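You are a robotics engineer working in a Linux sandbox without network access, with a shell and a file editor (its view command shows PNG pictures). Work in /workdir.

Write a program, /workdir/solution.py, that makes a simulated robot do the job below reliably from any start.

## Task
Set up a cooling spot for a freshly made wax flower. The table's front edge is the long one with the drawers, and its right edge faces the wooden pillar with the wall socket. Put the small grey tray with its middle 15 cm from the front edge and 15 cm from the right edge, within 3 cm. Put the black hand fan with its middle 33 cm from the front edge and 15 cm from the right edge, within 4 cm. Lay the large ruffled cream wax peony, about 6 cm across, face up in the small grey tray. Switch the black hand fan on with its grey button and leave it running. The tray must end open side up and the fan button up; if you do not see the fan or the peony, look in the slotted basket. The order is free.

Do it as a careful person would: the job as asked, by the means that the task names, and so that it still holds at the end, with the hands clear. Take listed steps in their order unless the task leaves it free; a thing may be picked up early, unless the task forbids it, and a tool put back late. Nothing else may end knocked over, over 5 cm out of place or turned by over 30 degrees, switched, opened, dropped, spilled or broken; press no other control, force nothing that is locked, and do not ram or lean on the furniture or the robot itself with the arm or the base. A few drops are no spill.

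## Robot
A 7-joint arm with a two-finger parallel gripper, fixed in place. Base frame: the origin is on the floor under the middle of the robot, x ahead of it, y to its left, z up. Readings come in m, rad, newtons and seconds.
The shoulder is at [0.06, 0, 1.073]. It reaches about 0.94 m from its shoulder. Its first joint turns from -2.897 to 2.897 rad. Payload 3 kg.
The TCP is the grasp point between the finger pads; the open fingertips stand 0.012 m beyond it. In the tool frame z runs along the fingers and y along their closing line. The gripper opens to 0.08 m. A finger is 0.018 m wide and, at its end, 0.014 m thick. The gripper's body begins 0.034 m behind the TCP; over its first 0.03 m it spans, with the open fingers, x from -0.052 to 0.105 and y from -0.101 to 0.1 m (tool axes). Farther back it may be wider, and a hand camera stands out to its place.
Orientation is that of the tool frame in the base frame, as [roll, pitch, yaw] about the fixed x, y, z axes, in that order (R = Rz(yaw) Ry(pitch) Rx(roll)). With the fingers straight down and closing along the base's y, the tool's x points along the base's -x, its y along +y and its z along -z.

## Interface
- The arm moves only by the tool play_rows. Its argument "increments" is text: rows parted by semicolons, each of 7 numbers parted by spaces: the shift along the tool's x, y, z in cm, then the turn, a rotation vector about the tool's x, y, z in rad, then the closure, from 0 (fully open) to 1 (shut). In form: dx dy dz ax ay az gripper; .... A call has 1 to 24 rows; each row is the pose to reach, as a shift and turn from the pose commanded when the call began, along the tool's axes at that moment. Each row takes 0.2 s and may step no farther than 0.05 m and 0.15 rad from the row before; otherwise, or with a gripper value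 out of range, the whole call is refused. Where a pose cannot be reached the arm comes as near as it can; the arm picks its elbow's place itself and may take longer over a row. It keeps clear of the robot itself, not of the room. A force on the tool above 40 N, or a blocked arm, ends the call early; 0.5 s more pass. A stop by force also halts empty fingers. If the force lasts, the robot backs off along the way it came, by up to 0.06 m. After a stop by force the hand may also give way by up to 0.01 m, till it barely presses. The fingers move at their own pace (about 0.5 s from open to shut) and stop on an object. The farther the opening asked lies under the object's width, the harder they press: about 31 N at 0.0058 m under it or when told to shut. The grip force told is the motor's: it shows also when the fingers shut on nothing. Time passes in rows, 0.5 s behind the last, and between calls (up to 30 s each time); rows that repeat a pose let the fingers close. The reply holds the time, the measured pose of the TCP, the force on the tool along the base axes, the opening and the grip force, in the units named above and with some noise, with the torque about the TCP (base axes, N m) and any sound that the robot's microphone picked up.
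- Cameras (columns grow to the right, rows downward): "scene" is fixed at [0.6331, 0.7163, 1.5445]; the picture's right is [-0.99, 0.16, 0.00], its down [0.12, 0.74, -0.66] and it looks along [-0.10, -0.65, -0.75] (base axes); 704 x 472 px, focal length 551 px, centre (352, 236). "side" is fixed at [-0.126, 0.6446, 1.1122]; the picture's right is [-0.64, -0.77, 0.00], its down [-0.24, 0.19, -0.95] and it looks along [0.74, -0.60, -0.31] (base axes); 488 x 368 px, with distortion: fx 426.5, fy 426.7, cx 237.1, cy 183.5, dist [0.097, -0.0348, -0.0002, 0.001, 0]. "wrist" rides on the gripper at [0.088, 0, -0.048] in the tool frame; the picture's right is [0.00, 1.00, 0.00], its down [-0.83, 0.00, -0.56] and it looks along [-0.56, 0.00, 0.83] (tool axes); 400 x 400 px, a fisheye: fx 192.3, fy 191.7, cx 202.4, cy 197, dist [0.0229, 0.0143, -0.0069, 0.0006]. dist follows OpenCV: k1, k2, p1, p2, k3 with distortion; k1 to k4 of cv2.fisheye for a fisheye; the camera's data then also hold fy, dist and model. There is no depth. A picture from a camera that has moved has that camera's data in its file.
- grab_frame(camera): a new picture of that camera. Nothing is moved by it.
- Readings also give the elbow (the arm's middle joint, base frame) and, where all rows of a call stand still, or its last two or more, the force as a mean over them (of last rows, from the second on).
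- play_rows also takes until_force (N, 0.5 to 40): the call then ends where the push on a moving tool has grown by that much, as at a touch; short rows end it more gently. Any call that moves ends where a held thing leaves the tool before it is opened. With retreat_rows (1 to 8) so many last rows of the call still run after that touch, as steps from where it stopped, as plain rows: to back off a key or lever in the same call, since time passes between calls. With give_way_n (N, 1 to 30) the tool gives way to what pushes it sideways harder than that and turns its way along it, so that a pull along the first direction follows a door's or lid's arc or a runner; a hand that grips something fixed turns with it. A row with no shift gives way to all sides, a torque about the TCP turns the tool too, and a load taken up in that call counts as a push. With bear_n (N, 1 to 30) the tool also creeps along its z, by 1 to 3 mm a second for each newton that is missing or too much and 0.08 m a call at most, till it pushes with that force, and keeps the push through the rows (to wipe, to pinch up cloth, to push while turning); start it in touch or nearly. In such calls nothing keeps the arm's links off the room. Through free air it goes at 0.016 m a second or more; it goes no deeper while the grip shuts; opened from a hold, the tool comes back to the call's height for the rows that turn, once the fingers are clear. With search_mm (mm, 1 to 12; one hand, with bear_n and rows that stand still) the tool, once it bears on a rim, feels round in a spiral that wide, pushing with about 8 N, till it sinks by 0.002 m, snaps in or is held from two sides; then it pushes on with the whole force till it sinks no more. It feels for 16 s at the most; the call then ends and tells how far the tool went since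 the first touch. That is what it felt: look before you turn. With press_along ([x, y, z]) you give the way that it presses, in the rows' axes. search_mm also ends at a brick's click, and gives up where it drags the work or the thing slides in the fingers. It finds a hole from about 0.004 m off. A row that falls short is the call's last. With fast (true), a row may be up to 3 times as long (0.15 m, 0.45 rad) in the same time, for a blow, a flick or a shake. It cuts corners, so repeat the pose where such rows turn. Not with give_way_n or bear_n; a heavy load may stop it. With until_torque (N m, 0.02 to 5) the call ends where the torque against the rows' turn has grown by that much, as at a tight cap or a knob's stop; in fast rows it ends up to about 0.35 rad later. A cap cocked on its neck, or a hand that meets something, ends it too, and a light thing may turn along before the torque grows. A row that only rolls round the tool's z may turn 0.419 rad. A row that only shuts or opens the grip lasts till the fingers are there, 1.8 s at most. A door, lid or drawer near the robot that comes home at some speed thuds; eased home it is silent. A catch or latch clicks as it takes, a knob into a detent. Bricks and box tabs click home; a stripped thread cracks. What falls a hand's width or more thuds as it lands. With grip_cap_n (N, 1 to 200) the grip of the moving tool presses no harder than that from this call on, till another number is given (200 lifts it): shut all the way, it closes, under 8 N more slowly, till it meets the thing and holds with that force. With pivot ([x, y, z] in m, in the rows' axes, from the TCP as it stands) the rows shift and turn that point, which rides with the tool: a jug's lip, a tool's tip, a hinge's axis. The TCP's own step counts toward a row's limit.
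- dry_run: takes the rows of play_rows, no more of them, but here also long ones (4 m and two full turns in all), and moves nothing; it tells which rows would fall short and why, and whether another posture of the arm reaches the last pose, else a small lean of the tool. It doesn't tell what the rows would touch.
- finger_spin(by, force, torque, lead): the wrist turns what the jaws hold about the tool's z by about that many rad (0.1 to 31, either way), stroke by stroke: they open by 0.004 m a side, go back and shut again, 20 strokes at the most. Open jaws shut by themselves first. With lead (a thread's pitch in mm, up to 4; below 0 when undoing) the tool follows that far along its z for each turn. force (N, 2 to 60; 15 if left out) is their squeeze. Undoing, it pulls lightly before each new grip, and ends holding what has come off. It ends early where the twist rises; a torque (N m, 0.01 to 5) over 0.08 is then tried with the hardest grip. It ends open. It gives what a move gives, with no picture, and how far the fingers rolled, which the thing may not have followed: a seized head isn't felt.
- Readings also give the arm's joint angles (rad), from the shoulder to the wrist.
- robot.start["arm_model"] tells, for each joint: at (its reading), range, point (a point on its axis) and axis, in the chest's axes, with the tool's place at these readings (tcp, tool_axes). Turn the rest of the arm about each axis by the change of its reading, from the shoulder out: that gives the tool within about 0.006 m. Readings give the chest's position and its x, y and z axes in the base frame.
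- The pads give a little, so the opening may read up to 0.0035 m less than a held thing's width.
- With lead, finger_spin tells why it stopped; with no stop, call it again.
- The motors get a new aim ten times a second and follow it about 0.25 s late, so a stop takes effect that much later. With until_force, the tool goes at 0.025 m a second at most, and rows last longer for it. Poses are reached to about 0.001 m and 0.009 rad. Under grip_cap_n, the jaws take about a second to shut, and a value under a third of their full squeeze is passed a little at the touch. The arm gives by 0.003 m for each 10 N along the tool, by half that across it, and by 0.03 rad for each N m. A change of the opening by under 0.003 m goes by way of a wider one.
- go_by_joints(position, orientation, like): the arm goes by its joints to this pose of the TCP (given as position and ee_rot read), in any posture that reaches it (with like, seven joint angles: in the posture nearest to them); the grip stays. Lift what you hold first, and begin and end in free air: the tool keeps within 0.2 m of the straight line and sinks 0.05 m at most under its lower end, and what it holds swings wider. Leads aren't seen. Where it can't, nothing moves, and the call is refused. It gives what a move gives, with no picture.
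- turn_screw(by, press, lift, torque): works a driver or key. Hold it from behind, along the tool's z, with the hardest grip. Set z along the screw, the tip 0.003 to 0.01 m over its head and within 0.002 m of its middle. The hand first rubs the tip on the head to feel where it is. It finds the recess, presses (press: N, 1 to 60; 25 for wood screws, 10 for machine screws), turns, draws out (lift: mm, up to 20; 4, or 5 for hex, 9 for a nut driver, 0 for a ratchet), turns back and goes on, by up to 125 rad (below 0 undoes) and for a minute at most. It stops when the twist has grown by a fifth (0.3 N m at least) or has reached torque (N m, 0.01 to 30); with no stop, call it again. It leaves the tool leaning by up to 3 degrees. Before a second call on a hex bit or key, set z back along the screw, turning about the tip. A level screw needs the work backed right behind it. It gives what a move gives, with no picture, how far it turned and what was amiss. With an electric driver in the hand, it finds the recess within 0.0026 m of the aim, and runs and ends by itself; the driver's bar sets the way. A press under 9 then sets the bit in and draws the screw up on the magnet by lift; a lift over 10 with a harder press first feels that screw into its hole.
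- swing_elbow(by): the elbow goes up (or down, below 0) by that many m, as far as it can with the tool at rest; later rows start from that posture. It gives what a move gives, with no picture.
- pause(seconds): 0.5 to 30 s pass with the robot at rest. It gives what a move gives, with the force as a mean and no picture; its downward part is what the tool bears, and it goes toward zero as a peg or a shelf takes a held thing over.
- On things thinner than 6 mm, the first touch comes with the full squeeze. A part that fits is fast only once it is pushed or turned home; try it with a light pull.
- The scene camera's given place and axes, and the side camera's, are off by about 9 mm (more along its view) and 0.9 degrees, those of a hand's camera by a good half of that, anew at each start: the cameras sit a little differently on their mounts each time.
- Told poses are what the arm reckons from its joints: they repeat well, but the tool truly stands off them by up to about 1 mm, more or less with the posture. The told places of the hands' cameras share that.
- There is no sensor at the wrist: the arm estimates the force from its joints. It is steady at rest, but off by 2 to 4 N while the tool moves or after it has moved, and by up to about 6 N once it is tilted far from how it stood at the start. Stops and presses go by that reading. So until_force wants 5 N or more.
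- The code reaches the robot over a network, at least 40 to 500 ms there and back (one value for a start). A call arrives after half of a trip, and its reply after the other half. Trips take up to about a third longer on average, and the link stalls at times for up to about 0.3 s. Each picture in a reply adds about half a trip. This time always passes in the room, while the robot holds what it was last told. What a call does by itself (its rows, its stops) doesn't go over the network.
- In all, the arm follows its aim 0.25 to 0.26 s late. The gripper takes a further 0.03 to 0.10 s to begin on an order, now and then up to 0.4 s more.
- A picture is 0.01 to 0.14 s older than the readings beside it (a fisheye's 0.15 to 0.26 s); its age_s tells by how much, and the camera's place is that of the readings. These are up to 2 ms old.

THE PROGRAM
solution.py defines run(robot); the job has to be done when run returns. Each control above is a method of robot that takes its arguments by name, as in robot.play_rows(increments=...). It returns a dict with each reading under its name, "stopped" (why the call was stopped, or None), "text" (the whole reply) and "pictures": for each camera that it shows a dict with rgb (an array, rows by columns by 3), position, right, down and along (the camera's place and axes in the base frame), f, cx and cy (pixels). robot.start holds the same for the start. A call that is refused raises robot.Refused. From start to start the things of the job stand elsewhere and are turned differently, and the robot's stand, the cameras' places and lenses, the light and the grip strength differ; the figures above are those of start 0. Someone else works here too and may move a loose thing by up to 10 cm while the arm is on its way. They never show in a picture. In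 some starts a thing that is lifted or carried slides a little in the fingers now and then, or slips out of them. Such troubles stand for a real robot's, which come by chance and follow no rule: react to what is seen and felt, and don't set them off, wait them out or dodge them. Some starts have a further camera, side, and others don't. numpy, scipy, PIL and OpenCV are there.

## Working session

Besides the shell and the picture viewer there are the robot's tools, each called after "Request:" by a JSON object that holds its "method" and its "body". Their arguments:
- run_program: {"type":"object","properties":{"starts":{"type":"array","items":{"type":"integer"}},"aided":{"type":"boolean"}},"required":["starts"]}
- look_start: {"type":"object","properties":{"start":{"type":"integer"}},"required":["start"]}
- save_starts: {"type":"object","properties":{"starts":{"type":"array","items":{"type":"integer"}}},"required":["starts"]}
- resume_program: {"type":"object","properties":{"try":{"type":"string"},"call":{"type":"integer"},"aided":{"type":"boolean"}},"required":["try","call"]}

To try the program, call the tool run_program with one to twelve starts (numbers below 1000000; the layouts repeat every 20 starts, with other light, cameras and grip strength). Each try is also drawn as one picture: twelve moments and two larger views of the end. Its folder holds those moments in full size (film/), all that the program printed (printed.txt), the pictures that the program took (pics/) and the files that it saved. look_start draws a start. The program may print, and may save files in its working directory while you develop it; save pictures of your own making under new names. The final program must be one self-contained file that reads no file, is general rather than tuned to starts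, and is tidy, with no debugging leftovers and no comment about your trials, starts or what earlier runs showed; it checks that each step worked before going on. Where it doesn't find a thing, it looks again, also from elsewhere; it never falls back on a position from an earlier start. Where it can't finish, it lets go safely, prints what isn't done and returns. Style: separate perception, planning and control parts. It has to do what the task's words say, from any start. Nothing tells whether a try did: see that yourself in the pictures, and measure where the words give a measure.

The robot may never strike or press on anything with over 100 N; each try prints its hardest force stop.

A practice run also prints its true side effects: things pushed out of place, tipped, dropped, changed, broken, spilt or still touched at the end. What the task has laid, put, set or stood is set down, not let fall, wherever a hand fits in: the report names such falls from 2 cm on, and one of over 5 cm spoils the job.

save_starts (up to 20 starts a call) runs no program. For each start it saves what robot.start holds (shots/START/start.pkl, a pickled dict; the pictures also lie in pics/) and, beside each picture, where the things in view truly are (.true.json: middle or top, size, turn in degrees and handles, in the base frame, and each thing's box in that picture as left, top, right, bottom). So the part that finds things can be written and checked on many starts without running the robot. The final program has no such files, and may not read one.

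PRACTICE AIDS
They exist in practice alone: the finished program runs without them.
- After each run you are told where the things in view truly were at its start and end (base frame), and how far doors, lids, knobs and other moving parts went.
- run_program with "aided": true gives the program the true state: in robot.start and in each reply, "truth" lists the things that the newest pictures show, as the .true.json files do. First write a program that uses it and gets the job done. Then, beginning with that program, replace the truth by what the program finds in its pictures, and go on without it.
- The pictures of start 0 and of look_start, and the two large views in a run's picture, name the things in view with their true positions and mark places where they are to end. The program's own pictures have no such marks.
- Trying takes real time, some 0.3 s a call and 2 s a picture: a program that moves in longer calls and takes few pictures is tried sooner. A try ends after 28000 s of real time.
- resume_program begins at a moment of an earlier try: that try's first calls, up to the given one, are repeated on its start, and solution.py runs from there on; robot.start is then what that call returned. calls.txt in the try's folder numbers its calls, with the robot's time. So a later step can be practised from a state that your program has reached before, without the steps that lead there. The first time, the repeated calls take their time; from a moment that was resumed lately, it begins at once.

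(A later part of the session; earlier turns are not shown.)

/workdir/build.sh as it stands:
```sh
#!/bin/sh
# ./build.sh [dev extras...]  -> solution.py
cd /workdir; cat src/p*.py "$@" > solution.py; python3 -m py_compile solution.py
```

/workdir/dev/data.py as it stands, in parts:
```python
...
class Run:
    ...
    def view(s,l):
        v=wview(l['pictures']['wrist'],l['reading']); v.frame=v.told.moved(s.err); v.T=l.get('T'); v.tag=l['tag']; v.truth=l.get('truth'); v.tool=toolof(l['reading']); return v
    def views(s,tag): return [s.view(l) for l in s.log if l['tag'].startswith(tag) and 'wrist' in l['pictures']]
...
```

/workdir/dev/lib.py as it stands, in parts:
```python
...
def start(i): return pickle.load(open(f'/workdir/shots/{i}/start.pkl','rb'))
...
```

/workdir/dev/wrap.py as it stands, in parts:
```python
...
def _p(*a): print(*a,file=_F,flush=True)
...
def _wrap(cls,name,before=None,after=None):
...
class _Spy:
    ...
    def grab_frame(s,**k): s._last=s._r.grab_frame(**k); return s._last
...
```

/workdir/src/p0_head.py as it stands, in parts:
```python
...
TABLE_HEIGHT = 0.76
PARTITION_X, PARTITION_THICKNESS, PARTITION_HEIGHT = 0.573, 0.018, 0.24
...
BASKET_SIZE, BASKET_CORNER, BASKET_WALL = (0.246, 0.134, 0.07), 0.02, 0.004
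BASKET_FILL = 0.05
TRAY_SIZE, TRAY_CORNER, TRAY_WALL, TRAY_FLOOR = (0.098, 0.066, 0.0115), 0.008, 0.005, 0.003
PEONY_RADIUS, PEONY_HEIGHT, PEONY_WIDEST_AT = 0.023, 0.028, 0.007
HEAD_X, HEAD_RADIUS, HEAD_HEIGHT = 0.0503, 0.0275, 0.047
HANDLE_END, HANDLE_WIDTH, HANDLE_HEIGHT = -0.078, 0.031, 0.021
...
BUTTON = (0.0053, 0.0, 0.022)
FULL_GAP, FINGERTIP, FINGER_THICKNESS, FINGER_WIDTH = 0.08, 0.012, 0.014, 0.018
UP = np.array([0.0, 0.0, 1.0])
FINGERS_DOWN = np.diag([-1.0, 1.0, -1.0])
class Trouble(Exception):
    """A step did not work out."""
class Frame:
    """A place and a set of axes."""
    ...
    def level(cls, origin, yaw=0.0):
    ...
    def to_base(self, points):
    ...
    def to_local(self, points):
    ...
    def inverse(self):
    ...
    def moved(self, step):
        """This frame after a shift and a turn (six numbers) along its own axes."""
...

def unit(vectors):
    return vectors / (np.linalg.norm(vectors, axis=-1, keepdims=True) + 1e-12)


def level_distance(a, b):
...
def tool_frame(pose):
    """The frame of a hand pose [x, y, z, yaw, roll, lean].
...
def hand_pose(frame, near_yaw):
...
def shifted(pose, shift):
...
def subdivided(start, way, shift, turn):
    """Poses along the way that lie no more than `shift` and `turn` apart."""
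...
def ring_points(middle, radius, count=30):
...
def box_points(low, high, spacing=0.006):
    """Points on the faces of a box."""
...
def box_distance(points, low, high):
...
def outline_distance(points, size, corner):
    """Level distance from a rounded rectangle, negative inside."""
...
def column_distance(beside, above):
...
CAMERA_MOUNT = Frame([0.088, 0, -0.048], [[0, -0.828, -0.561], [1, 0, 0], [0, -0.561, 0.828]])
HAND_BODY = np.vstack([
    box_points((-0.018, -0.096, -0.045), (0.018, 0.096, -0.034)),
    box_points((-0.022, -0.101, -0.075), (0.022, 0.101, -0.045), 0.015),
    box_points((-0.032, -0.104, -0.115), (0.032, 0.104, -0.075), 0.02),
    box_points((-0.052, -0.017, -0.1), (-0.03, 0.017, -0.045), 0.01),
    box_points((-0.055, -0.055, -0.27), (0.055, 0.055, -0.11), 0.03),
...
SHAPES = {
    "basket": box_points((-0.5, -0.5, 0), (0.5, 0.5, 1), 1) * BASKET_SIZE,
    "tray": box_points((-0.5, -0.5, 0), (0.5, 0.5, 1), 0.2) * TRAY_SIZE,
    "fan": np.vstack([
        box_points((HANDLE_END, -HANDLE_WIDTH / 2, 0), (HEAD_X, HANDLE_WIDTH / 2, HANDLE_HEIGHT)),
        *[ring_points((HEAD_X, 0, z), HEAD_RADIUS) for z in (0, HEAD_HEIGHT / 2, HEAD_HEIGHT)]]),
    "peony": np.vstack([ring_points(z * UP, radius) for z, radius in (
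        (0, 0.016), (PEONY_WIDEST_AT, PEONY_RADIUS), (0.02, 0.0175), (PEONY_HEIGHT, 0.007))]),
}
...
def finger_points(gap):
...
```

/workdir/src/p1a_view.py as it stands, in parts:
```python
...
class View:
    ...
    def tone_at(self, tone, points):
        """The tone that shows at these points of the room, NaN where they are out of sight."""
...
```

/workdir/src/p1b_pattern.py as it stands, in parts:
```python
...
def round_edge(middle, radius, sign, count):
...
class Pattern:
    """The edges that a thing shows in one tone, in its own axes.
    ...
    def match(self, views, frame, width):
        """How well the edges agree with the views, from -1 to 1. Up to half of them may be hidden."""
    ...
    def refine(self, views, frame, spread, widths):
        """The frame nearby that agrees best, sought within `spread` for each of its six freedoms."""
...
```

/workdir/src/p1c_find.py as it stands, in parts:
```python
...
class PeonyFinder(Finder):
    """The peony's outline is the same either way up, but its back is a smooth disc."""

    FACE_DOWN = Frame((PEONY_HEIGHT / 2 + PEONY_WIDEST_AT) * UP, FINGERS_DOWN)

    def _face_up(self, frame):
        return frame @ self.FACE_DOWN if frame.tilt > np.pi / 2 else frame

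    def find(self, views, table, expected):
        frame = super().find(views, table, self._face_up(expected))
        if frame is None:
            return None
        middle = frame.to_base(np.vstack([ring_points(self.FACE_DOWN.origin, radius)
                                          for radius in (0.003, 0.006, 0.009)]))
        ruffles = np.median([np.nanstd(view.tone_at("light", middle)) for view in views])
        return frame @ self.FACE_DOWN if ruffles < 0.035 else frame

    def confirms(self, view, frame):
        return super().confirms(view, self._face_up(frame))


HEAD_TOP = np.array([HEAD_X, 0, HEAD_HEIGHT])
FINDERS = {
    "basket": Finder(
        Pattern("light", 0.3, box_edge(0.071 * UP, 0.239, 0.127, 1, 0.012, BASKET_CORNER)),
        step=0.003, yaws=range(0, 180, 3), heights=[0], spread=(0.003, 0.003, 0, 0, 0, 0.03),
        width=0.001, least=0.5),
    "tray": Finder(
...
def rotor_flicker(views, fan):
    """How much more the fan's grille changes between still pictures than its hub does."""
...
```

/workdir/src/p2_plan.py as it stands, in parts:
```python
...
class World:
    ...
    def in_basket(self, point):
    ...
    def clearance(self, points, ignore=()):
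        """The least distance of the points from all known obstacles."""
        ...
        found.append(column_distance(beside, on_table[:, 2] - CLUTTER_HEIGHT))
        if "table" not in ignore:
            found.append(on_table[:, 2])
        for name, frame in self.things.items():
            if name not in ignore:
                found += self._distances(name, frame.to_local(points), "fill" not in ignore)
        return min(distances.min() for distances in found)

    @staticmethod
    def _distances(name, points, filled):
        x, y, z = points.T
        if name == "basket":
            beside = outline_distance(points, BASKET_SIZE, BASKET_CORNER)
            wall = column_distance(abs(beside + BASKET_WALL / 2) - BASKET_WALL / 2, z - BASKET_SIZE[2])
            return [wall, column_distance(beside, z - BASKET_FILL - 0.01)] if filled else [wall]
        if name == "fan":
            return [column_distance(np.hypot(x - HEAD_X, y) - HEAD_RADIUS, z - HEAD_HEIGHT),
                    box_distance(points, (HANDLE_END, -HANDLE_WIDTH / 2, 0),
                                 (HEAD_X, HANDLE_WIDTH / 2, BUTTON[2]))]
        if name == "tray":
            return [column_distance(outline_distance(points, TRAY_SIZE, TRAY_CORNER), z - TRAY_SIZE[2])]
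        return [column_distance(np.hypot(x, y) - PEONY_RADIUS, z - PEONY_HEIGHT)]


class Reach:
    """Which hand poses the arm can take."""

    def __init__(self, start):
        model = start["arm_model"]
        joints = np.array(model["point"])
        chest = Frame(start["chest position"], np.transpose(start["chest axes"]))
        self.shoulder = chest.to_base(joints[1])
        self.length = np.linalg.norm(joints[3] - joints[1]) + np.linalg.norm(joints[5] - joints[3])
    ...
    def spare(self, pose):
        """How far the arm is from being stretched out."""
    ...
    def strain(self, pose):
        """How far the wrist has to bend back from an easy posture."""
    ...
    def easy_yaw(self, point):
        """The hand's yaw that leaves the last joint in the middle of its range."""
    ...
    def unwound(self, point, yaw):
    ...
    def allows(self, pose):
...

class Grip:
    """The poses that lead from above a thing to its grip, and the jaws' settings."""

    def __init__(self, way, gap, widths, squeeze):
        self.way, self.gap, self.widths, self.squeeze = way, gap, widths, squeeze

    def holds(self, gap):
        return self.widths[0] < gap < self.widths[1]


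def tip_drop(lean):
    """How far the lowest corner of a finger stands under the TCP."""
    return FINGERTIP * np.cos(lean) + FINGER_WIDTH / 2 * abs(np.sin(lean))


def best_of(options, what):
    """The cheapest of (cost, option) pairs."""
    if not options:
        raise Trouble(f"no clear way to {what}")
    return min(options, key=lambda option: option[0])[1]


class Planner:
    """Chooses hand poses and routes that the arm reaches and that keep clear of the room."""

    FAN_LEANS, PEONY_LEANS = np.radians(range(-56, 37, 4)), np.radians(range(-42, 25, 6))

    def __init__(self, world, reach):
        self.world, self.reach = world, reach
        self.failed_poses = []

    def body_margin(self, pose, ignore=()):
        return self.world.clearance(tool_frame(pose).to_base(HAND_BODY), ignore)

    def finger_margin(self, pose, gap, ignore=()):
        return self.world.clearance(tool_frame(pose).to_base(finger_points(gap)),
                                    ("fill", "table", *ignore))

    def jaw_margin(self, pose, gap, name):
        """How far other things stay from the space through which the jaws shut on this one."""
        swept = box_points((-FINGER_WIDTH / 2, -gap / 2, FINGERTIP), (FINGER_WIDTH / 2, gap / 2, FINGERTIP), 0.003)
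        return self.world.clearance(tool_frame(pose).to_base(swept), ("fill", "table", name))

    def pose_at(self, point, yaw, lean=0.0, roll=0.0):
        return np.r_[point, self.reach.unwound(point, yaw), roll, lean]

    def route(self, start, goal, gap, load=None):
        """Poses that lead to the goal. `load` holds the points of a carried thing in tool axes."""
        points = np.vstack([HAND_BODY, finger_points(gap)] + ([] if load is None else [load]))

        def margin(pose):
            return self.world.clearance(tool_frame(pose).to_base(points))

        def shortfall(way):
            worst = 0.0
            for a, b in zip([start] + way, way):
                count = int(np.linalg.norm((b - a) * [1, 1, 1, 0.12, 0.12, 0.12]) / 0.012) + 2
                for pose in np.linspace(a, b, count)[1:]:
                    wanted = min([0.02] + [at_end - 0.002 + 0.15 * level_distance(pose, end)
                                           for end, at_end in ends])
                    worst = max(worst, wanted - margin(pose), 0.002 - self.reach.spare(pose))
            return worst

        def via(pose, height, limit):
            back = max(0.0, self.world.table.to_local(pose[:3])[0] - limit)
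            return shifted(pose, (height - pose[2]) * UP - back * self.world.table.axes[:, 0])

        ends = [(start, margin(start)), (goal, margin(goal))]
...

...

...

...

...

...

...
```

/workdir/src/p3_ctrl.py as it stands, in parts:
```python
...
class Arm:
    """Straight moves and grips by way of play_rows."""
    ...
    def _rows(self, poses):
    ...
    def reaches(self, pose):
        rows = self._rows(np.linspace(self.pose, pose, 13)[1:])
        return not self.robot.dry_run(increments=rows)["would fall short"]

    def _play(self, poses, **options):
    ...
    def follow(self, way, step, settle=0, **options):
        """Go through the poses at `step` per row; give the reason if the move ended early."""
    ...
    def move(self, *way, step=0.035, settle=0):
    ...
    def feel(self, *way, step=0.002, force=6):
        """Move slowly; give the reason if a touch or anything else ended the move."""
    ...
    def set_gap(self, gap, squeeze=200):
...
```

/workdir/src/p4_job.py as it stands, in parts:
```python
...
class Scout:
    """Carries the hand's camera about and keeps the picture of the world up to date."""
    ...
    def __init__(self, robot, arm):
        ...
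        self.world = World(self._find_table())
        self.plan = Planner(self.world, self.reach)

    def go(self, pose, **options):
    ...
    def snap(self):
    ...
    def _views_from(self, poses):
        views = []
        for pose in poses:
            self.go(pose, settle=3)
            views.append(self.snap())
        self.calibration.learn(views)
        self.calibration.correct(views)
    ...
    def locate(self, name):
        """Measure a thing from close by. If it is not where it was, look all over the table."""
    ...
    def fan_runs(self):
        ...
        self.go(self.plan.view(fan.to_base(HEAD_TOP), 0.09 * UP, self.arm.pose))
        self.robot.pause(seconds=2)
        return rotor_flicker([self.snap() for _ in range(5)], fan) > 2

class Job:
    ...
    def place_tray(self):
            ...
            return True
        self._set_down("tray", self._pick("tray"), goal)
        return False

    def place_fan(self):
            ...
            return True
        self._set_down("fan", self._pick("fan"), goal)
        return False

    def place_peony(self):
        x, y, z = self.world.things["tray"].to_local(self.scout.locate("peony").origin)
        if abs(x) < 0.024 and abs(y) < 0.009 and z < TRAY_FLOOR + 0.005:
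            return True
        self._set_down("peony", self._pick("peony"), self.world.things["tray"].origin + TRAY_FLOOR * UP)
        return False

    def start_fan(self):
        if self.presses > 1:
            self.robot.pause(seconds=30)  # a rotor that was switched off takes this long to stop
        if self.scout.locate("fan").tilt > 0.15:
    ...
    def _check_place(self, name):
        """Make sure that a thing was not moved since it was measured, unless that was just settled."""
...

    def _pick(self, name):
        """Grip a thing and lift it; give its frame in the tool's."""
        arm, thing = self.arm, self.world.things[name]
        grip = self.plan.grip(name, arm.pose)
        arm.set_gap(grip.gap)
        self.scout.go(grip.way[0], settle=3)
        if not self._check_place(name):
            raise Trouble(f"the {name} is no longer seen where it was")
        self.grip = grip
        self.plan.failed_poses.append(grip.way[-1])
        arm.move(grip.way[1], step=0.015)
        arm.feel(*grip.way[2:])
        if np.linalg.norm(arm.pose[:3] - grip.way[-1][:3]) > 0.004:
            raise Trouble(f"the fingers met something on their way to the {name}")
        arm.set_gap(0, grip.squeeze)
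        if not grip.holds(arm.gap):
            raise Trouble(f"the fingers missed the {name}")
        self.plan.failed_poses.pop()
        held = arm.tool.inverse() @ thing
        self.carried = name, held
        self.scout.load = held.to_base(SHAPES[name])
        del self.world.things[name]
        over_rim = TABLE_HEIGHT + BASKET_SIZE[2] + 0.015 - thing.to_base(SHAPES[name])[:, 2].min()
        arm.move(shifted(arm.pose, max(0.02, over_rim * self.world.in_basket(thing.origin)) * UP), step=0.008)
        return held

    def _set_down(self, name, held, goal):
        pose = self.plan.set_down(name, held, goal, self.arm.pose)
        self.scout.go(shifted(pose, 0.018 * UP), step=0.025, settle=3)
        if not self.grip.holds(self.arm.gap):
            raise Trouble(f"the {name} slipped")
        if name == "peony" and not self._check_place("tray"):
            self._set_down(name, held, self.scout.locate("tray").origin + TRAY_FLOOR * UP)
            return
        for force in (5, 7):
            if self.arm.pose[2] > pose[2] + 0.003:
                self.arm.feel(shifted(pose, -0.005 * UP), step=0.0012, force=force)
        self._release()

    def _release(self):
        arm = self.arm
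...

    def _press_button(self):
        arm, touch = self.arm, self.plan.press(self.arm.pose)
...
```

```bash
cd /workdir && python3 - <<'E'
s=open('src/p2_plan.py').read()
a=s.index("    @staticmethod\n    def _distances"); b=s.index("class Reach:")
s=s[:a]+'''    @staticmethod
    def _distances(name, points, filled):
        x, y, z = points.T
        if name == "fan":
            return [column_distance(np.hypot(x - HEAD_X, y) - HEAD_RADIUS, np.maximum(-z, z - HEAD_HEIGHT)),
                    box_distance(points, (HANDLE_END, -HANDLE_WIDTH / 2, 0),
                                 (HEAD_X, HANDLE_WIDTH / 2, BUTTON[2]))]
        if name == "peony":
            return [column_distance(np.hypot(x, y) - PEONY_RADIUS, np.maximum(-z, z - PEONY_HEIGHT))]
        size, corner, wall, floor = {"basket": (BASKET_SIZE, BASKET_CORNER, BASKET_WALL, BASKET_FILL),
                                     "tray": (TRAY_SIZE, TRAY_CORNER, TRAY_WALL, TRAY_FLOOR)}[name]
        beside = outline_distance(points, size, corner)
        walls = column_distance(np.maximum(beside, -wall - beside), z - size[2])
        return [walls, column_distance(beside, z - floor)] if filled else [walls]


'''+s[b:]
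a=s.index("class Grip:"); b=s.index("def tip_drop")
s=s[:a]+'''class Grip:
    """The poses that lead from above a thing to its grip, the jaws' settings, and `held`, the
    thing's frame in the tool's once it is gripped."""

    def __init__(self, name, way, held, gap, widths, squeeze):
        self.name, self.way, self.held = name, way, held
        self.gap, self.widths, self.squeeze = gap, widths, squeeze

    def holds(self, gap):
        return self.widths[0] < gap < self.widths[1]


def seated(pose, thing, middle):
    """A round thing's frame in the tool's, once the jaws have centred it and squared it up."""
    held = tool_frame(pose).inverse() @ thing
    axis = held.axes[:, 2]
    axes = Rotation.align_vectors([axis * [1, 0, 1]], [axis])[0].as_matrix() @ held.axes
    return Frame(held.to_base(middle) * [1, 0, 1] - axes @ middle, axes)


'''+s[b:]
s=s.replace('''def best_of(options, what):
    """The cheapest of (cost, option) pairs."""
    if not options:
        raise Trouble(f"no clear way to {what}")
    return min(options, key=lambda option: option[0])[1]


''','')
a=s.index("class Planner:")
s=s[:a]+'''class Planner:
    """Chooses hand poses and routes that the arm reaches and that keep clear of the room."""

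    def __init__(self, world, reach, arm_reaches):
        self.world, self.reach, self.arm_reaches = world, reach, arm_reaches
        self.failed_poses = []

    def body_margin(self, pose, ignore=()):
        return self.world.clearance(tool_frame(pose).to_base(HAND_BODY), ignore)

    def finger_margin(self, pose, gap, ignore=()):
        return self.world.clearance(tool_frame(pose).to_base(finger_points(gap)), ("fill", "table", *ignore))

    def jaw_margin(self, pose, gap, name):
        """How far other things stay from the space through which the jaws shut on this one."""
        swept = box_points((-FINGER_WIDTH / 2, -gap / 2, FINGERTIP), (FINGER_WIDTH / 2, gap / 2, FINGERTIP), 0.003)
        return self.world.clearance(tool_frame(pose).to_base(swept), ("fill", "table", name))

    def pose_at(self, point, yaw, lean=0.0, roll=0.0):
        return np.r_[point, self.reach.unwound(point, yaw), roll, lean]

    def _comfort_cost(self, pose, start, margin):
        """Low for a roomy pose in easy reach that needs little turning and has not failed before."""
        repeats = sum(np.exp(-np.linalg.norm((pose - failed) * [40, 40, 40, 3, 3, 3]))
                      for failed in self.failed_poses)
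        return (300 * max(0.0, 0.012 - margin) + 60 * max(0.0, 0.03 - self.reach.spare(pose)) + 2 * repeats
                + 0.5 * abs(pose[5]) + 0.2 * abs(pose[3] - start[3]) + self.reach.strain(pose))

    def _best(self, options, what):
        """Of rows of a cost, a pose and further notes, the cheapest whose pose the arm reaches."""
        for option in sorted(options, key=lambda option: option[0])[:25]:
            if self.arm_reaches(option[1]):
                return option[1:] if len(option) > 2 else option[1]
        raise Trouble(f"no clear way to {what}")

    def route(self, start, goal, gap, load=None):
        """Poses that lead to the goal. A `load`, given as points in tool axes, is carried low."""
        table = self.world.table
        points = np.vstack([HAND_BODY, finger_points(gap)] + ([] if load is None else [load]))

        def margin(pose):
            return self.world.clearance(tool_frame(pose).to_base(points))

        def clear_height(pose):
            wanted = min([0.018] + [room - 0.002 + 0.15 * level_distance(pose, end) for end, room in ends])
            while (lacking := wanted - margin(pose)) > 0:
                pose = shifted(pose, (lacking + 0.002) * UP)
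            return pose[2]

        def drawn_back(pose, distance):
            excess = table.to_local(pose[:3])[0] - PARTITION_X + distance
            return shifted(pose, -max(0.0, excess) * table.axes[:, 0])

        ends, ways = [(start, margin(start)), (goal, margin(goal))], []
        for distance in (0, 0.15, 0.22):
            corners = [drawn_back(start, distance), drawn_back(goal, distance), goal]
            poses = np.array([start, *subdivided(start, corners, 0.012, 0.06)])
            if load is not None:
                poses[1:-1, 2] = min(start[2], goal[2])
            heights = np.array([clear_height(pose) for pose in poses])
            apart = abs(np.subtract.outer(*[np.arange(len(poses))] * 2))
            poses[:, 2] = (heights - 0.012 * np.maximum(apart - 1, 0)).max(1)
            if min(map(self.reach.spare, poses)) > min(0.0, self.reach.spare(start) - 0.005):
                ways.append(np.array([start, *poses[:-1:2], poses[-1], goal]))
        if not ways:
            raise Trouble("no clear way to get there")
        return list(min(ways, key=lambda way: abs(np.diff(way[:, :3], axis=0) * [1, 1, 2]).sum())[1:])

    def view(self, point, offset, start):
        """A pose in which the hand's camera looks down at the point, from an offset in table axes."""
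        table, options = self.world.table, []
        for back, turn, lean in itertools.product((0, 0.03, 0.06, 0.1, 0.15), angles(0, 330, 30),
                                                  (0, -0.25, -0.5)):
            eye = point + table.axes @ np.subtract(offset, [back, 0, 0])
            pose = self.pose_at(eye, table.yaw + turn, lean)
            pose[:3] -= tool_frame(pose).axes @ CAMERA_MOUNT.origin
            ray = unit((tool_frame(pose) @ CAMERA_MOUNT).to_local(point))
            off_middle = np.arccos(ray @ unit(np.array([0, -0.3, 1])))
            cost = 6 * back + off_middle + 0.25 * abs(pose[3] - start[3]) + self.reach.strain(pose)
            if off_middle < 0.5 and self.reach.allows(pose) and self.body_margin(pose) > 0.03:
                if self.world.clearance(tool_frame(pose).to_base(finger_points(FULL_GAP))) > 0.02:
                    options.append((cost, pose))
        return self._best(options, "look there")

    def grip(self, name, start):
        plan = {"tray": self._tray_grip, "fan": self._fan_grip, "peony": self._peony_grip}[name]
        return plan(self.world.things[name], start)

    def _tray_grip(self, tray, start):
        """Across the tray's width or, where a finger has no room beside it, on one of its walls."""
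        length, width, _ = TRAY_SIZE
        holds = [(30 * abs(x), x, 0, 0, width) for x in (0, -0.012, 0.012, -0.024, 0.024)]
        for side in (-0.5, 0.5):
            holds += [(2.0, 0, side * (width - TRAY_WALL), 0, TRAY_WALL),
                      (2.5, side * (length - TRAY_WALL), 0, np.pi / 2, TRAY_WALL)]
        options = []
        for (cost, x, y, yaw, span), turn, lean in itertools.product(holds, (0, np.pi), (0, -0.25)):
            pose = self.pose_at(tray.to_base([x, y, 0.004 + tip_drop(lean)]), tray.yaw + yaw + turn, lean)
            margin = min(self.body_margin(pose), self.finger_margin(pose, span + 0.012, ["tray"]) + 0.003)
            if margin > 0.004 and self.reach.allows(pose):
                options.append((cost + self._comfort_cost(pose, start, margin + 0.004), pose, span))
        pose, span = self._best(options, "grip the tray")
        return Grip("tray", [shifted(pose, 0.07 * UP), shifted(pose, 0.03 * UP), pose],
                    tool_frame(pose).inverse() @ tray, span + 0.012, (span - 0.004, span + 0.004), 20)

    def _fan_grip(self, fan, start):
        """Across the fan's head, as far as may be from its front, so that it can be laid button up."""
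        options, gap, head = [], 0.074, np.array([HEAD_X, 0, 0.7 * HEAD_HEIGHT])
        frames = [fan] if fan.tilt > 0.1 else []
        if fan.tilt < 0.4:
            frames.append(Frame.level(fan.to_base(head), fan.yaw) @ Frame.level(-head))
        for frame, turn, lean in itertools.product(frames, angles(0, 350, 10), angles(-180, 176, 4)):
            height = BUTTON[2] + 0.004 + tip_drop(lean) if abs(lean) < 2 else 0.3 * HEAD_HEIGHT
            tool = frame @ tool_frame([HEAD_X, 0, height, turn, 0, lean])
            pose = hand_pose(tool, self.reach.easy_yaw(tool.origin))
            if tool.tilt < 2.1 or not self.reach.allows(pose):
                continue
            margin = min(self.body_margin(pose), self.finger_margin(pose, gap) + 0.008)
            if margin > 0.003 and self.jaw_margin(pose, gap, "fan") > 0:
                left_tilted = max(0.0, lean - 0.65, -1.0 - lean)
                cost = self._comfort_cost(pose, start, margin) + np.cos(turn) ** 2 + 15 * left_tilted
                options.append((cost, pose))
        pose = self._best(options, "grip the fan")
        return Grip("fan", [shifted(pose, 0.065 * UP), shifted(pose, 0.028 * UP), pose],
                    seated(pose, fan, head), gap, (0.046, 0.06), 200)

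    def _peony_grip(self, peony, start):
        """Across the peony's widest part. Where a finger has no room, it first nudges the peony aside.

        A peony that lies face down is taken with the hand leaning far, to leave room for turning it.
        """
        widest, face_down = peony.to_base(PEONY_WIDEST_AT * UP), peony.tilt > np.pi / 2
        options, gap = [], 0.062
        for depth in (0.01, 0.006) if face_down else (0.0065, 0.002, -0.003):
            for turn, lean in itertools.product(angles(0, 345, 15), angles(-42, 36, 6)):
                middle = self.pose_at(widest + (tip_drop(lean) - depth) * UP, self.world.table.yaw + turn, lean)
                pose = self._with_room_for_fingers(middle, gap) if self.reach.allows(middle) else None
                if pose is not None and (margin := self.body_margin(pose, ["peony"])) > 0.003:
                    cost = self._comfort_cost(pose, start, margin) + 40 * level_distance(pose, middle)
                    options.append((cost - 30 * lean * face_down, pose, middle))
            if options:
                break
        pose, middle = self._best(options, "grip the peony")
        way = [shifted(middle, 0.075 * UP), shifted(middle, 0.035 * UP)]
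        if level_distance(middle, pose) > 0.003:
            over = next((rise for rise in np.outer(np.arange(0, 0.024, 0.002), UP)
                         if self.finger_margin(shifted(middle, rise), gap, ["peony"]) > 0.002), 0.024 * UP)
            beyond = 0.009 * unit(pose[:3] - middle[:3])
            way += [shifted(middle, over), shifted(pose, over + beyond), shifted(pose, over)]
        return Grip("peony", way + [pose], seated(pose, peony, PEONY_WIDEST_AT * UP), gap, (0.025, 0.052), 15)

    def _with_room_for_fingers(self, middle, gap):
        """The nearest pose along the jaws' line in which both fingers have room, or None."""
        for nudge in sorted(np.arange(-8, 9) * 0.003, key=abs):
            pose = shifted(middle, nudge * tool_frame(middle).axes[:, 1])
            if min(self.finger_margin(pose, gap, ["peony"]), self.jaw_margin(pose, gap, "peony")) > 0.004:
                return pose
        return None

    def free_spot(self):
        """The roomiest place near the table's corner."""
        spots = self.world.table.to_base(box_points((0.09, 0.09, 0), (0.33, 0.3, 0), 0.02))
        return max(spots, key=lambda spot: self.world.clearance(spot[None], ["table"]))

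    def set_down(self, grip, goal, start):
        """The pose that rests the held thing on the goal, as near to upright as the hand can lean."""
        name, table, options = grip.name, self.world.table, []
        roll, upright_lean = hand_pose(grip.held.inverse(), 0)[4:]
        ignore = ["table", "tray"] if name == "peony" else ["table"]
        for turn in angles(0, 350, 10):
            for tilt in np.arange(0, abs(upright_lean) + 0.01, 0.04):
                pose = self.pose_at(goal, table.yaw + turn, upright_lean - np.sign(upright_lean) * tilt, roll)
                shape = (tool_frame(pose) @ grip.held).to_base(SHAPES[name])
                room_to_topple = np.clip(0.1 * (tilt - 0.8), 0, 0.02)
                middle = (shape.min(0) + shape.max(0)) / 2 if tilt else (tool_frame(pose) @ grip.held).origin
                shift = goal - [*middle[:2], shape[:, 2].min() - room_to_topple]
                pose = shifted(pose, shift)
                margin, room = self.body_margin(pose), self.world.clearance(shape + shift, ignore)
                if min(margin, room) > 0.003 and self.reach.allows(pose):
                    cost = self._comfort_cost(pose, start, margin) + 20 * max(0.0, 0.05 - room) + 30 * tilt
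                    if name == "peony" and not tilt:
                        cost += 4 * abs(np.cos(pose[3] - self.world.things["tray"].yaw))
                    options.append((cost, pose, tilt))
                    break
        return self._best(options, f"set the {name} down")

    def press(self, start):
        """The pose in which the shut fingertips just touch the fan's button."""
        fan, options = self.world.things["fan"], []
        point = fan.to_base(np.add(BUTTON, [-0.002, 0, FINGERTIP]))
        for turn in (0, np.pi):
            pose = self.pose_at(point, fan.yaw + turn)
            margin = self.body_margin(pose)
            if margin > 0.003 and self.reach.allows(pose):
                options.append((self._comfort_cost(pose, start, margin) + turn / 3, pose))
        return self._best(options, "press the button")


'''
open('src/p2_plan.py','w').write(s)

s=open('src/p0_head.py').read()
s=s.replace('''def unit(vectors):''','''def angles(first, last, step):
    """A range given in degrees, both ends included."""
    return np.radians(np.arange(first, last + 1, step))


def unit(vectors):''').replace("BASKET_FILL = 0.05","BASKET_FILL = 0.06")
open('src/p0_head.py','w').write(s)

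s=open('src/p4_job.py').read()
s=s.replace("Planner(self.world, self.reach)","Planner(self.world, self.reach, arm.reaches)")
s=s.replace('''        self.robot.pause(seconds=2)
        return rotor_flicker([self.snap() for _ in range(5)], fan) > 2''','''        views = []
        for wait in (2.0, *np.linspace(0.5, 0.8, 7)):
            self.robot.pause(seconds=wait)
            views.append(self.snap())
        return rotor_flicker(views, fan) > 1.6''')
s=s.replace('''        self._set_down("tray", self._pick("tray"), goal)''','''        self._pick("tray")
        self._set_down(goal)''').replace('''        self._set_down("fan", self._pick("fan"), goal)''','''        self._pick("fan")
        self._set_down(goal)''')
a=s.index("    def place_peony"); b=s.index("    def start_fan")
s=s[:a]+'''    def place_peony(self):
        peony = self.scout.locate("peony")
        x, y, z = self.world.things["tray"].to_local(peony.origin)
        if abs(x) < 0.024 and abs(y) < 0.009 and z < TRAY_FLOOR + 0.004 and peony.tilt < 0.1:
            return True
        self._pick("peony")
        self._set_down(self.world.things["tray"].to_base(TRAY_FLOOR * UP))
        return False

'''+s[b:]
a=s.index("    def _pick("); b=s.index("    def _press_button")
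s=s[:a]+'''    def _pick(self, name):
        arm, grip = self.arm, self.plan.grip(name, self.arm.pose)
        arm.set_gap(grip.gap)
        self.scout.go(grip.way[0], settle=3)
        if not self._check_place(name):
            raise Trouble(f"the {name} is no longer seen where it was")
        self.grip = grip
        self.plan.failed_poses.append(grip.way[-1])
        arm.move(grip.way[1], step=0.015)
        arm.feel(*grip.way[2:])
        if np.linalg.norm(arm.pose[:3] - grip.way[-1][:3]) > 0.006:
            raise Trouble(f"the fingers met something on their way to the {name}")
        arm.set_gap(0, grip.squeeze)
        if not grip.holds(arm.gap):
            raise Trouble(f"the fingers missed the {name}")
        self.plan.failed_poses.pop()
        self.scout.load = grip.held.to_base(SHAPES[name])
        lift = 0.02
        if self.world.in_basket(self.world.things.pop(name).origin):
            lowest = arm.tool.to_base(self.scout.load)[:, 2].min()
            lift = max(lift, TABLE_HEIGHT + BASKET_SIZE[2] + 0.015 - lowest)
        arm.move(shifted(arm.pose, lift * UP), step=0.008)

    def _set_down(self, goal):
        """Rest the held thing on the goal. If it cannot be stood upright, right it on a free spot."""
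        arm, grip = self.arm, self.grip
        pose, tilt = self.plan.set_down(grip, goal, arm.pose)
        if tilt > 0.3:
            pose, _ = self.plan.set_down(grip, self.plan.free_spot(), arm.pose)
        self.scout.go(shifted(pose, 0.018 * UP), step=0.025, settle=3)
        if not grip.holds(arm.gap):
            raise Trouble(f"the {grip.name} slipped")
        if grip.name == "peony" and tilt <= 0.3 and not self._check_place("tray"):
            self._set_down(self.scout.locate("tray").to_base(TRAY_FLOOR * UP))
            return
        for force in (5, 7):
            if arm.pose[2] > pose[2] + 0.003:
                arm.feel(shifted(pose, -0.005 * (tilt < 0.8) * UP), step=0.0012, force=force)
        self._release()

    def _release(self):
        arm, grip = self.arm, self.grip
        if self.scout.load is not None:
            place = arm.tool @ grip.held
            height = TABLE_HEIGHT if grip.name == "tray" else place.origin[2]
            self.world.things[grip.name] = Frame.level([*place.origin[:2], height], place.yaw)
        if grip and arm.gap > 0.001:
            arm.set_gap(min(arm.gap + 0.01, grip.gap))
        self.grip = self.scout.load = None
        arm.follow([shifted(arm.pose, 0.06 * UP)], 0.012)

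    def let_go(self):
        """Lower what is still held until it rests, then draw the hand back."""
        arm = self.arm
        if self.scout.load is not None:
            arm.set_gap(0, self.grip.squeeze)
            if arm.gap > 0.001:
                arm.feel(shifted(arm.pose, (TABLE_HEIGHT - arm.pose[2]) * UP))
        if self.grip or arm.pose[2] < TABLE_HEIGHT + 0.1:
            self._release()

'''+s[b:]
open('src/p4_job.py','w').write(s)
E
cat > dev/resume.py <<'E'

# dev: when resuming in the middle, rise first
_run2=run
def run(robot):
    a=Arm(robot); print(repr(robot.dry_run(increments="0 0 -1 0 0 0 0").get('would fall short','NOKEY')), 'arm_model' in robot.start)
    a.move(shifted(a.pose,max(0.01,1.03-a.pose[2])*UP)); a.set_gap(0.08)
    st=dict(robot.start); st.update(a.reading); st['pictures']=robot.grab_frame(camera='scene')['pictures']
    if 'arm_model' not in st: st['arm_model']=pickle.load(open('/workdir/shots/0/start.pkl','rb'))['arm_model']
    robot.start=st
    _run2(robot)
E
sed -i 's/return not self.robot.dry_run(increments=rows)\["would fall short"\]/return "short by" not in self.robot.dry_run(increments=rows)["text"]/' src/p3_ctrl.py
cat >> dev/wrap.py <<'E'
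def _dry(s,**k):
    r=s._r.dry_run(**k)
    if 'row' in str(r.get('would fall short'))[:4]: _p('   DRY',r['text'][:200])
    return r
_Spy.dry_run=_dry
_wrap(Planner,'set_down',None,lambda r,*a:_p('   SETDOWN',r[0],'tilt %.0f'%np.degrees(r[1])))
E
cat > show.sh <<'E'
#!/bin/sh
# brief view of a try's log
grep -v '^  [0-9]' /workdir/runs/$1/out.txt | grep -v '^== look\|^   fit 3\|^== _release\|^== still\|^== fan_runs' | sed 's/ cal .*//' | cut -c1-170 | uniq
E
chmod +x show.sh; ./build.sh dev/wrap.py dev/resume.py
```

```text
(no output)
```

Request:
{"method": "resume_program", "body": {"try": "009_start1", "call": 95, "aided": true}}

```text
start 1: the program ran to its end; ended at 589 s after 273 calls; force stops 0; side effects: none; picture: runs/010_start1/film.png
truly, at the start (base frame, m): small weighing tray middle [0.044, 0.69, 0.766], turned -64.0 degrees; white desk top top [0.099, 0.594, 0.76], turned -45.0 degrees; black hand fan middle [0.324, 0.808, 0.831], turned -58.0 degrees; large wax peony middle [0.403, 0.727, 0.826], turned -25.0 degrees; small weighing tray top [0.044, 0.69, 0.763], turned -64.0 degrees; tare button middle [-0.074, 0.71, 0.783], slid to -0.0 (shut 0.0, open 0.002)
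truly, at the end (base frame, m): small weighing tray middle [0.089, 0.524, 0.766], turned -65.0 degrees; white desk top top [0.099, 0.594, 0.76], turned -45.0 degrees; black hand fan middle [0.216, 0.652, 0.783], turned -74.0 degrees; large wax peony middle [0.087, 0.525, 0.778], turned -105.0 degrees; small weighing tray top [0.089, 0.524, 0.763], turned -65.0 degrees; black hand fan rotor middle [0.203, 0.7, 0.796], turned to 1778665.6 degrees (shut 0.0, open 360.0); tare button middle [-0.074, 0.71, 0.783], slid to -0.0 (shut 0.0, open 0.002); scale power button middle [0.0, 0.786, 0.784], slid to -0.0 (shut 0.0, open 0.002); seven-petal silicone mould middle [0.096, 0.8, 0.771], turned -30.0 degrees; small five-petal silicone mould middle [0.366, 0.708, 0.798], turned -45.0 degrees; blue hand fan middle [0.294, 0.783, 0.792], turned -42.0 degrees; stick box middle [0.344, 0.73, 0.775], turned -45.0 degrees; slotted basket middle [0.332, 0.773, 0.795], turned -45.0 degrees; wick box middle [0.334, 0.814, 0.786], turned -45.0 degrees; wick tab box middle [0.412, 0.736, 0.788], turned -45.0 degrees; digital scale middle [-0.108, 0.815, 0.78], turned 45.0 degrees
truly, parts that move: tare button slides from 0 (shut) to 2 (open) mm: -0 at the start, -0 to -0 on the way, -0 at the end; scale power button slides from 0 (shut) to 2 (open) mm: -0 at the start, -0 to -0 on the way, -0 at the end; drawer lock turns from 0 (shut) to 90 (open) degrees: -0 at the start, -0 to -0 on the way, -0 at the end; lockable drawer slides from 0 (shut) to 330 (open) mm: 0 at the start, 0 to 0 on the way, 0 at the end; black hand fan rotor turns from 0 (shut) to 360 (open) degrees: 0 at the start, 0 to 1.77867e+06 on the way, 1.77867e+06 at the end; black hand fan button slides from 0 (shut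) to 2 (open) mm: -0 at the start, -0 to 1 on the way, -0 at the end; blue hand fan rotor turns from 0 (shut) to 360 (open) degrees: 0 at the start, 0 to 0 on the way, 0 at the end; blue hand fan button slides from 0 (shut) to 2 (open) mm: -0 at the start, -0 to -0 on the way, -0 at the end
'NOKEY' True
place_peony: stopped in row 14: the held thing left the tool; the commanded pose is now the measured one
All done.
```

```bash
cd /workdir && ./show.sh 010_start1; grep -B8 'held thing' runs/010_start1/out.txt | sed -E 's/\[(-?[0-9.]+, ){6}-?[0-9.]+\]//' | cut -c1-150
```

```text
== _find_table
== survey
LOC basket [0.499 0.153 0.   ] yaw 90 tilt 0 err  
TABLE [0.089 0.312 0.76 ] 45.11353869205596
LOC tray [0.151 0.149 0.   ] yaw -200 tilt 0 err [0.9 0.3 0. ] 0
LOC fan [ 0.331  0.149 -0.   ] yaw 61 tilt 1 err [ 0.7  0.6 -0.2] 0
LOC peony [0.264 0.157 0.026] yaw -180 tilt 180 err [-0.3  0.8 32.9] 166
== _pick peony
   fit 1 0.38 moved 2.4
== _set_down
   SETDOWN [ 0.082  0.522  0.804  3.58   0.    -1.338] tilt 73
   SETDOWN [ 0.06   0.654  0.801  3.929  0.    -1.298] tilt 76
== let_go
TRUTH peony [0.165, 0.609, 0.773] -> [0.131, 0.65, 0.773] -145.0 166
LOC peony [0.271 0.21  0.026] yaw 32 tilt 180 err [ 0.7  1.9 33.1] 166
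== _pick peony
   fit 1 0.31 moved 2.7
== _set_down
   SETDOWN [ 0.082  0.526  0.804  2.707 -0.    -1.338] tilt 73
   DRY would fall short: row 12 (row 12: joint 6 at its end (1 is at the shoulder); short by 0.002 m and 2.025 rad; another posture of the arm reaches the last pose)
   DRY would fall short: row 12 (row 12: joint 6 at its end (1 is at the shoulder); short by 0.002 m and 1.85 rad; another posture of the arm reaches the last pose)
   DRY would fall short: row 11, 12 (row 11: joint 6, 7 at its end (1 is at the shoulder); short by 0.003 m and 1.676 rad; another posture of the arm reaches the last pos
   DRY would fall short: row 11, 12 (row 11: joint 6, 7 at its end (1 is at the shoulder); short by 0.002 m and 1.571 rad; another posture of the arm reaches the last pos
   DRY would fall short: row 10, 11, 12 (row 10: the arm would meet the robot's body; short by 0.001 m and 1.082 rad; no clear posture reaches the last pose from here; it
   SETDOWN [ 0.059  0.655  0.802  3.754 -0.    -1.138] tilt 85
TRUTH peony [0.131, 0.65, 0.773] -> [0.087, 0.695, 0.773] 61.0 166
LOC peony [0.269 0.27  0.026] yaw -180 tilt 180 err [ 0.7 -1.5 33. ] 166
== _pick peony
   fit 1 0.32 moved 1.8
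== _set_down
   SETDOWN [ 0.082  0.526  0.804  2.707  0.    -1.338] tilt 73
   SETDOWN [ 0.06   0.654  0.801  3.929  0.    -1.298] tilt 76
TRUTH peony [0.087, 0.695, 0.773] -> [0.035, 0.646, 0.774] 31.0 0
LOC peony [ 0.199  0.275 -0.003] yaw -133 tilt 0 err [-0.7  1.1 -2.9] 0
== _pick peony
   fit 1 0.42 moved 1.1
== _set_down
   SETDOWN [0.09  0.524 0.775 2.009 0.    0.   ] tilt 0
TRUTH peony [0.035, 0.646, 0.774] -> [0.087, 0.524, 0.795] -105.0 1
   fit 1 0.55 moved 0.4
TRUTH peony [0.087, 0.524, 0.795] -> [0.087, 0.525, 0.778] -105.0 0
LOC peony [0.151 0.152 0.003] yaw 87 tilt 0 err [ 1.4  1.  -0.7] 0
LOC fan [0.331 0.15  0.   ] yaw 61 tilt 0 err [0.5 1.  0.1] 0
FLICKER 1.0817686781853753
== _press_button
   fit 1 0.53 moved 0.2
LOC fan [0.331 0.15  0.   ] yaw 61 tilt 1 err [0.4 0.3 0.1] 0
FLICKER 3.0530535720533343
LOC tray [0.151 0.15  0.   ] yaw -200 tilt 0 err [0.9 1.1 0. ] 0
LOC fan [0.331 0.15  0.   ] yaw 61 tilt 1 err [0.4 0.4 0.2] 0
LOC peony [0.151 0.151 0.003] yaw 87 tilt 0 err [ 1.6  1.1 -0.6] 0
LOC fan [0.331 0.15  0.   ] yaw 61 tilt 1 err [0.4 0.5 0.1] 0
FLICKER 2.8970408119228717
CPU 41.857305521
   fit 1 0.38 moved 2.4
  283.0 [0.165 0.61  0.819 3.667 0.    0.524] err [-0.5  0.5 -0.4] [0.7, 1.1, 4.0] 0.0619 0.1   
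  287.2 [0.165 0.61  0.784 3.667 0.    0.524] err [-0.3  0.1 -0. ] [2.0, 2.5, 4.5] 0.0619 0.1   
  289.7 [ 0.165  0.61   0.784  3.666 -0.     0.524] err [-0.   0.1  0.9] [0.7, 1.6, 5.6] 0.0442 14.4   
  291.0 [ 0.165  0.61   0.804  3.666 -0.001  0.525] err [ 0.3 -0.4 -0.6] [-0.2, 2.3, 1.5] 0.0437 11.6   
== _set_down
   SETDOWN [ 0.082  0.522  0.804  3.58   0.    -1.338] tilt 73
   SETDOWN [ 0.06   0.654  0.801  3.929  0.    -1.298] tilt 76
  297.1 [ 0.06   0.654  0.819  3.929  0.    -1.298] err [ 29.4 -14.8 -17. ] [-0.1, 3.0, -1.9] 0.0274 0.1   stopped in row 14: the held thing left the 
```

```bash
cd /workdir/dev && python3 - <<'E'
s=open('data.py').read()
s=s.replace("v.frame=v.told.moved(s.err);","v.frame=v.told.moved(s.err); v.l=l;").replace("        if cal:","        if 'err' in s.log[-1]: s.err=s.log[-1]['err']\n        elif cal:")
s=s.replace("RUNS=","    def looks(s,n):\n        return [(Frame(*l['found']),[s.view(x) for x in s.log[i-2:i+1]]) for i,l in enumerate(s.log) if 'found' in l and l['tag']=='look '+n]\nRUNS=")
open('data.py','w').write(s)
E
cat > t8.py <<'E'
from data import *
for d in ('009_start0','009_start1','010_start1'):
    r=Run(d)
    for f,vs in r.looks('peony')[:5]:
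        F=FINDERS['peony']; f=F._face_up(f)
        mid=f.to_base(np.vstack([ring_points(F.FACE_DOWN.origin,x) for x in (.003,.006,.009)]))
        o=[]
        for rad in (0.0145,0.0155,0.0165):
            P=Pattern('light',0.15,round_edge((0,0,0),rad,-1,40))
            g=P.refine(vs,f@F.FACE_DOWN,(.002,.002,.003,.2,.2,0),(0.003,0.0008)); o.append('%.2f tilt %.0f dir %.0f z %.1f'%(P.match(vs,g,0.0012),np.degrees(g.tilt),np.degrees(np.arctan2(g.axes[1,2],g.axes[0,2])),g.origin[2]*1000-760))
        print(vs[0].T['peony']['tilt'],[round(float(np.nanstd(v.tone_at('light',mid))),3) for v in vs],o)
E
python3 t8.py
```

```text
0 [0.127, 0.122, 0.08] ['0.24 tilt 171 dir -96 z 77.8', '0.23 tilt 173 dir -129 z 77.0', '0.17 tilt 152 dir -156 z 64.1']
0 [0.102, 0.088, 0.101] ['0.21 tilt 160 dir 136 z 28.3', '0.14 tilt 151 dir 150 z 27.7', '0.21 tilt 96 dir 154 z 13.8']
0 [0.109, 0.128, 0.09] ['0.26 tilt 135 dir 148 z 16.7', '0.24 tilt 153 dir 66 z 19.6', '0.15 tilt 151 dir 107 z 15.5']
0 [0.12, 0.125, 0.094] ['0.21 tilt 133 dir 149 z 16.8', '0.23 tilt 147 dir 137 z 14.3', '0.15 tilt 153 dir 150 z 24.2']
0 [0.09, 0.11, 0.107] ['0.17 tilt 134 dir 20 z 78.4', '0.31 tilt 114 dir 127 z 67.9', '0.18 tilt 160 dir 92 z 71.1']
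166 [0.008, 0.013, 0.008] ['0.49 tilt 166 dir 15 z 27.3', '0.50 tilt 164 dir -19 z 26.5', '0.43 tilt 160 dir -43 z 25.8']
166 [0.005, 0.005, 0.01] ['0.47 tilt 171 dir 36 z 32.0', '0.51 tilt 165 dir 37 z 31.8', '0.55 tilt 153 dir 41 z 38.4']
166 [0.004, 0.006, 0.009] ['0.47 tilt 171 dir 33 z 31.7', '0.50 tilt 164 dir 39 z 31.9', '0.54 tilt 154 dir 41 z 38.8']
166 [0.004, 0.006, 0.01] ['0.47 tilt 171 dir 33 z 31.8', '0.51 tilt 165 dir 36 z 31.6', '0.54 tilt 153 dir 41 z 37.9']
166 [0.004, 0.005, 0.007] ['0.47 tilt 170 dir 3 z 27.1', '0.48 tilt 164 dir -21 z 26.3', '0.38 tilt 156 dir -32 z 25.8']
166 [0.004, 0.006, 0.005] ['0.45 tilt 168 dir -11 z 26.9', '0.46 tilt 163 dir -53 z 26.4', '0.40 tilt 157 dir -70 z 25.9']
166 [0.015, 0.01, 0.006] ['0.42 tilt 167 dir 129 z 26.4', '0.41 tilt 162 dir 155 z 25.7', '0.23 tilt 146 dir 49 z 22.1']
0 [0.107, 0.076, 0.095] ['0.04 tilt 117 dir -33 z 13.1', '0.04 tilt 60 dir -145 z 10.2', '0.09 tilt 81 dir 131 z 9.3']
0 [0.125, 0.129, 0.112] ['0.23 tilt 157 dir -4 z 20.4', '0.18 tilt 170 dir 59 z 33.3', '0.25 tilt 145 dir -167 z 31.5']
```

```bash
cd /workdir && python3 - <<'E'
s=open('src/p1c_find.py').read()
a=s.index("    FACE_DOWN = Frame("); b=s.index("HEAD_TOP = np.array(")
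s=s[:a]+'''    BACK = Pattern("light", 0.15, round_edge(0, PEONY_BASE_RADIUS, -1, 40))
    BACK_UP = Frame((PEONY_HEIGHT / 2 + PEONY_WIDEST_AT) * UP, FINGERS_DOWN)

    @staticmethod
    def _as_if_face_up(frame):
        if frame.tilt < np.pi / 2:
            return frame
        return Frame.level(frame.to_base(PEONY_WIDEST_AT * UP) - PEONY_HEIGHT / 2 * UP)

    def find(self, views, table, expected):
        frame = super().find(views, table, self._as_if_face_up(expected))
        if frame is None:
            return None
        back = frame @ self.BACK_UP
        middle = back.to_base(np.vstack([ring_points(0, radius) for radius in (0.003, 0.006, 0.009)]))
        if np.median([np.std(view.tone_at("light", middle)) for view in views]) < 0.04:
            return self.BACK.refine(views, back, (0.002, 0.002, 0.003, 0.2, 0.2, 0), (0.003, 0.0008))
        return frame

    def confirms(self, view, frame):
        return super().confirms(view, self._as_if_face_up(frame))


'''+s[b:]
open('src/p1c_find.py','w').write(s)
s=open('src/p0_head.py').read()
s=s.replace("PEONY_RADIUS, PEONY_HEIGHT, PEONY_WIDEST_AT = 0.023, 0.028, 0.007","PEONY_RADIUS, PEONY_BASE_RADIUS, PEONY_HEIGHT, PEONY_WIDEST_AT = 0.023, 0.015, 0.028, 0.007").replace("(0, 0.016), (PEONY","(0, PEONY_BASE_RADIUS), (PEONY")
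open('src/p0_head.py','w').write(s)
s=open('src/p2_plan.py').read()
s=s.replace('''def tip_drop(lean):''','''def tilt_left(held):
    """How much of a held thing's tilt the hand cannot take out by leaning over the table."""
    lean = hand_pose(held.inverse(), 0)[5]
    return max(0.0, lean - 0.65, -1.0 - lean)


def tip_drop(lean):''')
s=s.replace('''                left_tilted = max(0.0, lean - 0.65, -1.0 - lean)
                cost = self._comfort_cost(pose, start, margin) + np.cos(turn) ** 2 + 15 * left_tilted
                options.append((cost, pose))
        pose = self._best(options, "grip the fan")''','''                held = seated(pose, fan, head)
                cost = self._comfort_cost(pose, start, margin) + np.cos(turn) ** 2 + 30 * tilt_left(held)
                options.append((cost, pose, held))
        pose, held = self._best(options, "grip the fan")''').replace("seated(pose, fan, head), gap, (0.046","held, gap, (0.046")
s=s.replace('''                    options.append((cost - 30 * lean * face_down, pose, middle))''','''                    held = seated(middle, peony, PEONY_WIDEST_AT * UP)
                    options.append((cost + 30 * tilt_left(held), pose, middle, held))''').replace('pose, middle = self._best(options, "grip the peony")','pose, middle, held = self._best(options, "grip the peony")').replace("seated(pose, peony, PEONY_WIDEST_AT * UP), gap","held, gap")
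s=s.replace('''        """Across the peony's widest part. Where a finger has no room, it first nudges the peony aside.

        A peony that lies face down is taken with the hand leaning far, to leave room for turning it.
        """''','''        """Across the peony's widest part. Where a finger has no room, it first nudges the peony aside."""''')
open('src/p2_plan.py','w').write(s)
E
cat > dev/drop.py <<'E'

# dev: open the jaws once per thing on the way, to practise recovery
DROP={'fan':(0.0,0.19),'peony':(0.0,0.25)}
_go=Scout.go
def _dropgo(s,pose,**o):
    name=None if s.load is None else [n for n in SHAPES if len(SHAPES[n])==len(s.load)][0]
    if name not in DROP: return _go(s,pose,**o)
    rng=np.random.default_rng(int(s.robot.start['pictures']['scene']['rgb'].sum())+len(name))
    d=rng.uniform(*DROP.pop(name)); arm=s.arm; p0=arm.pose
    poses=subdivided(p0,s.plan.route(p0,pose,arm.gap,s.load),0.025,0.12)
    k=next((i for i,p in enumerate(poses) if level_distance(p,p0)>d),len(poses)-1); poses=poses[:k+3]
    while len(poses)>22: arm._play(poses[:10]); poses=poses[10:]
    rows=arm._rows(poses[:-3]); arm.asked_gap=arm.gap+0.005; rows=(rows+';' if rows else '')+arm._rows(poses[-3:]); arm.asked_gap=0
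    arm.reading=s.robot.play_rows(increments=rows); arm.aim=arm.tool; arm.yaw=poses[-1][3]
    _p('DROPPED',name,round(d,3),s.world.table.to_local(poses[-3:][0][:3])); raise Trouble('dev drop')
Scout.go=_dropgo
E
./build.sh dev/wrap.py dev/drop.py
```

```text
(no output)
```

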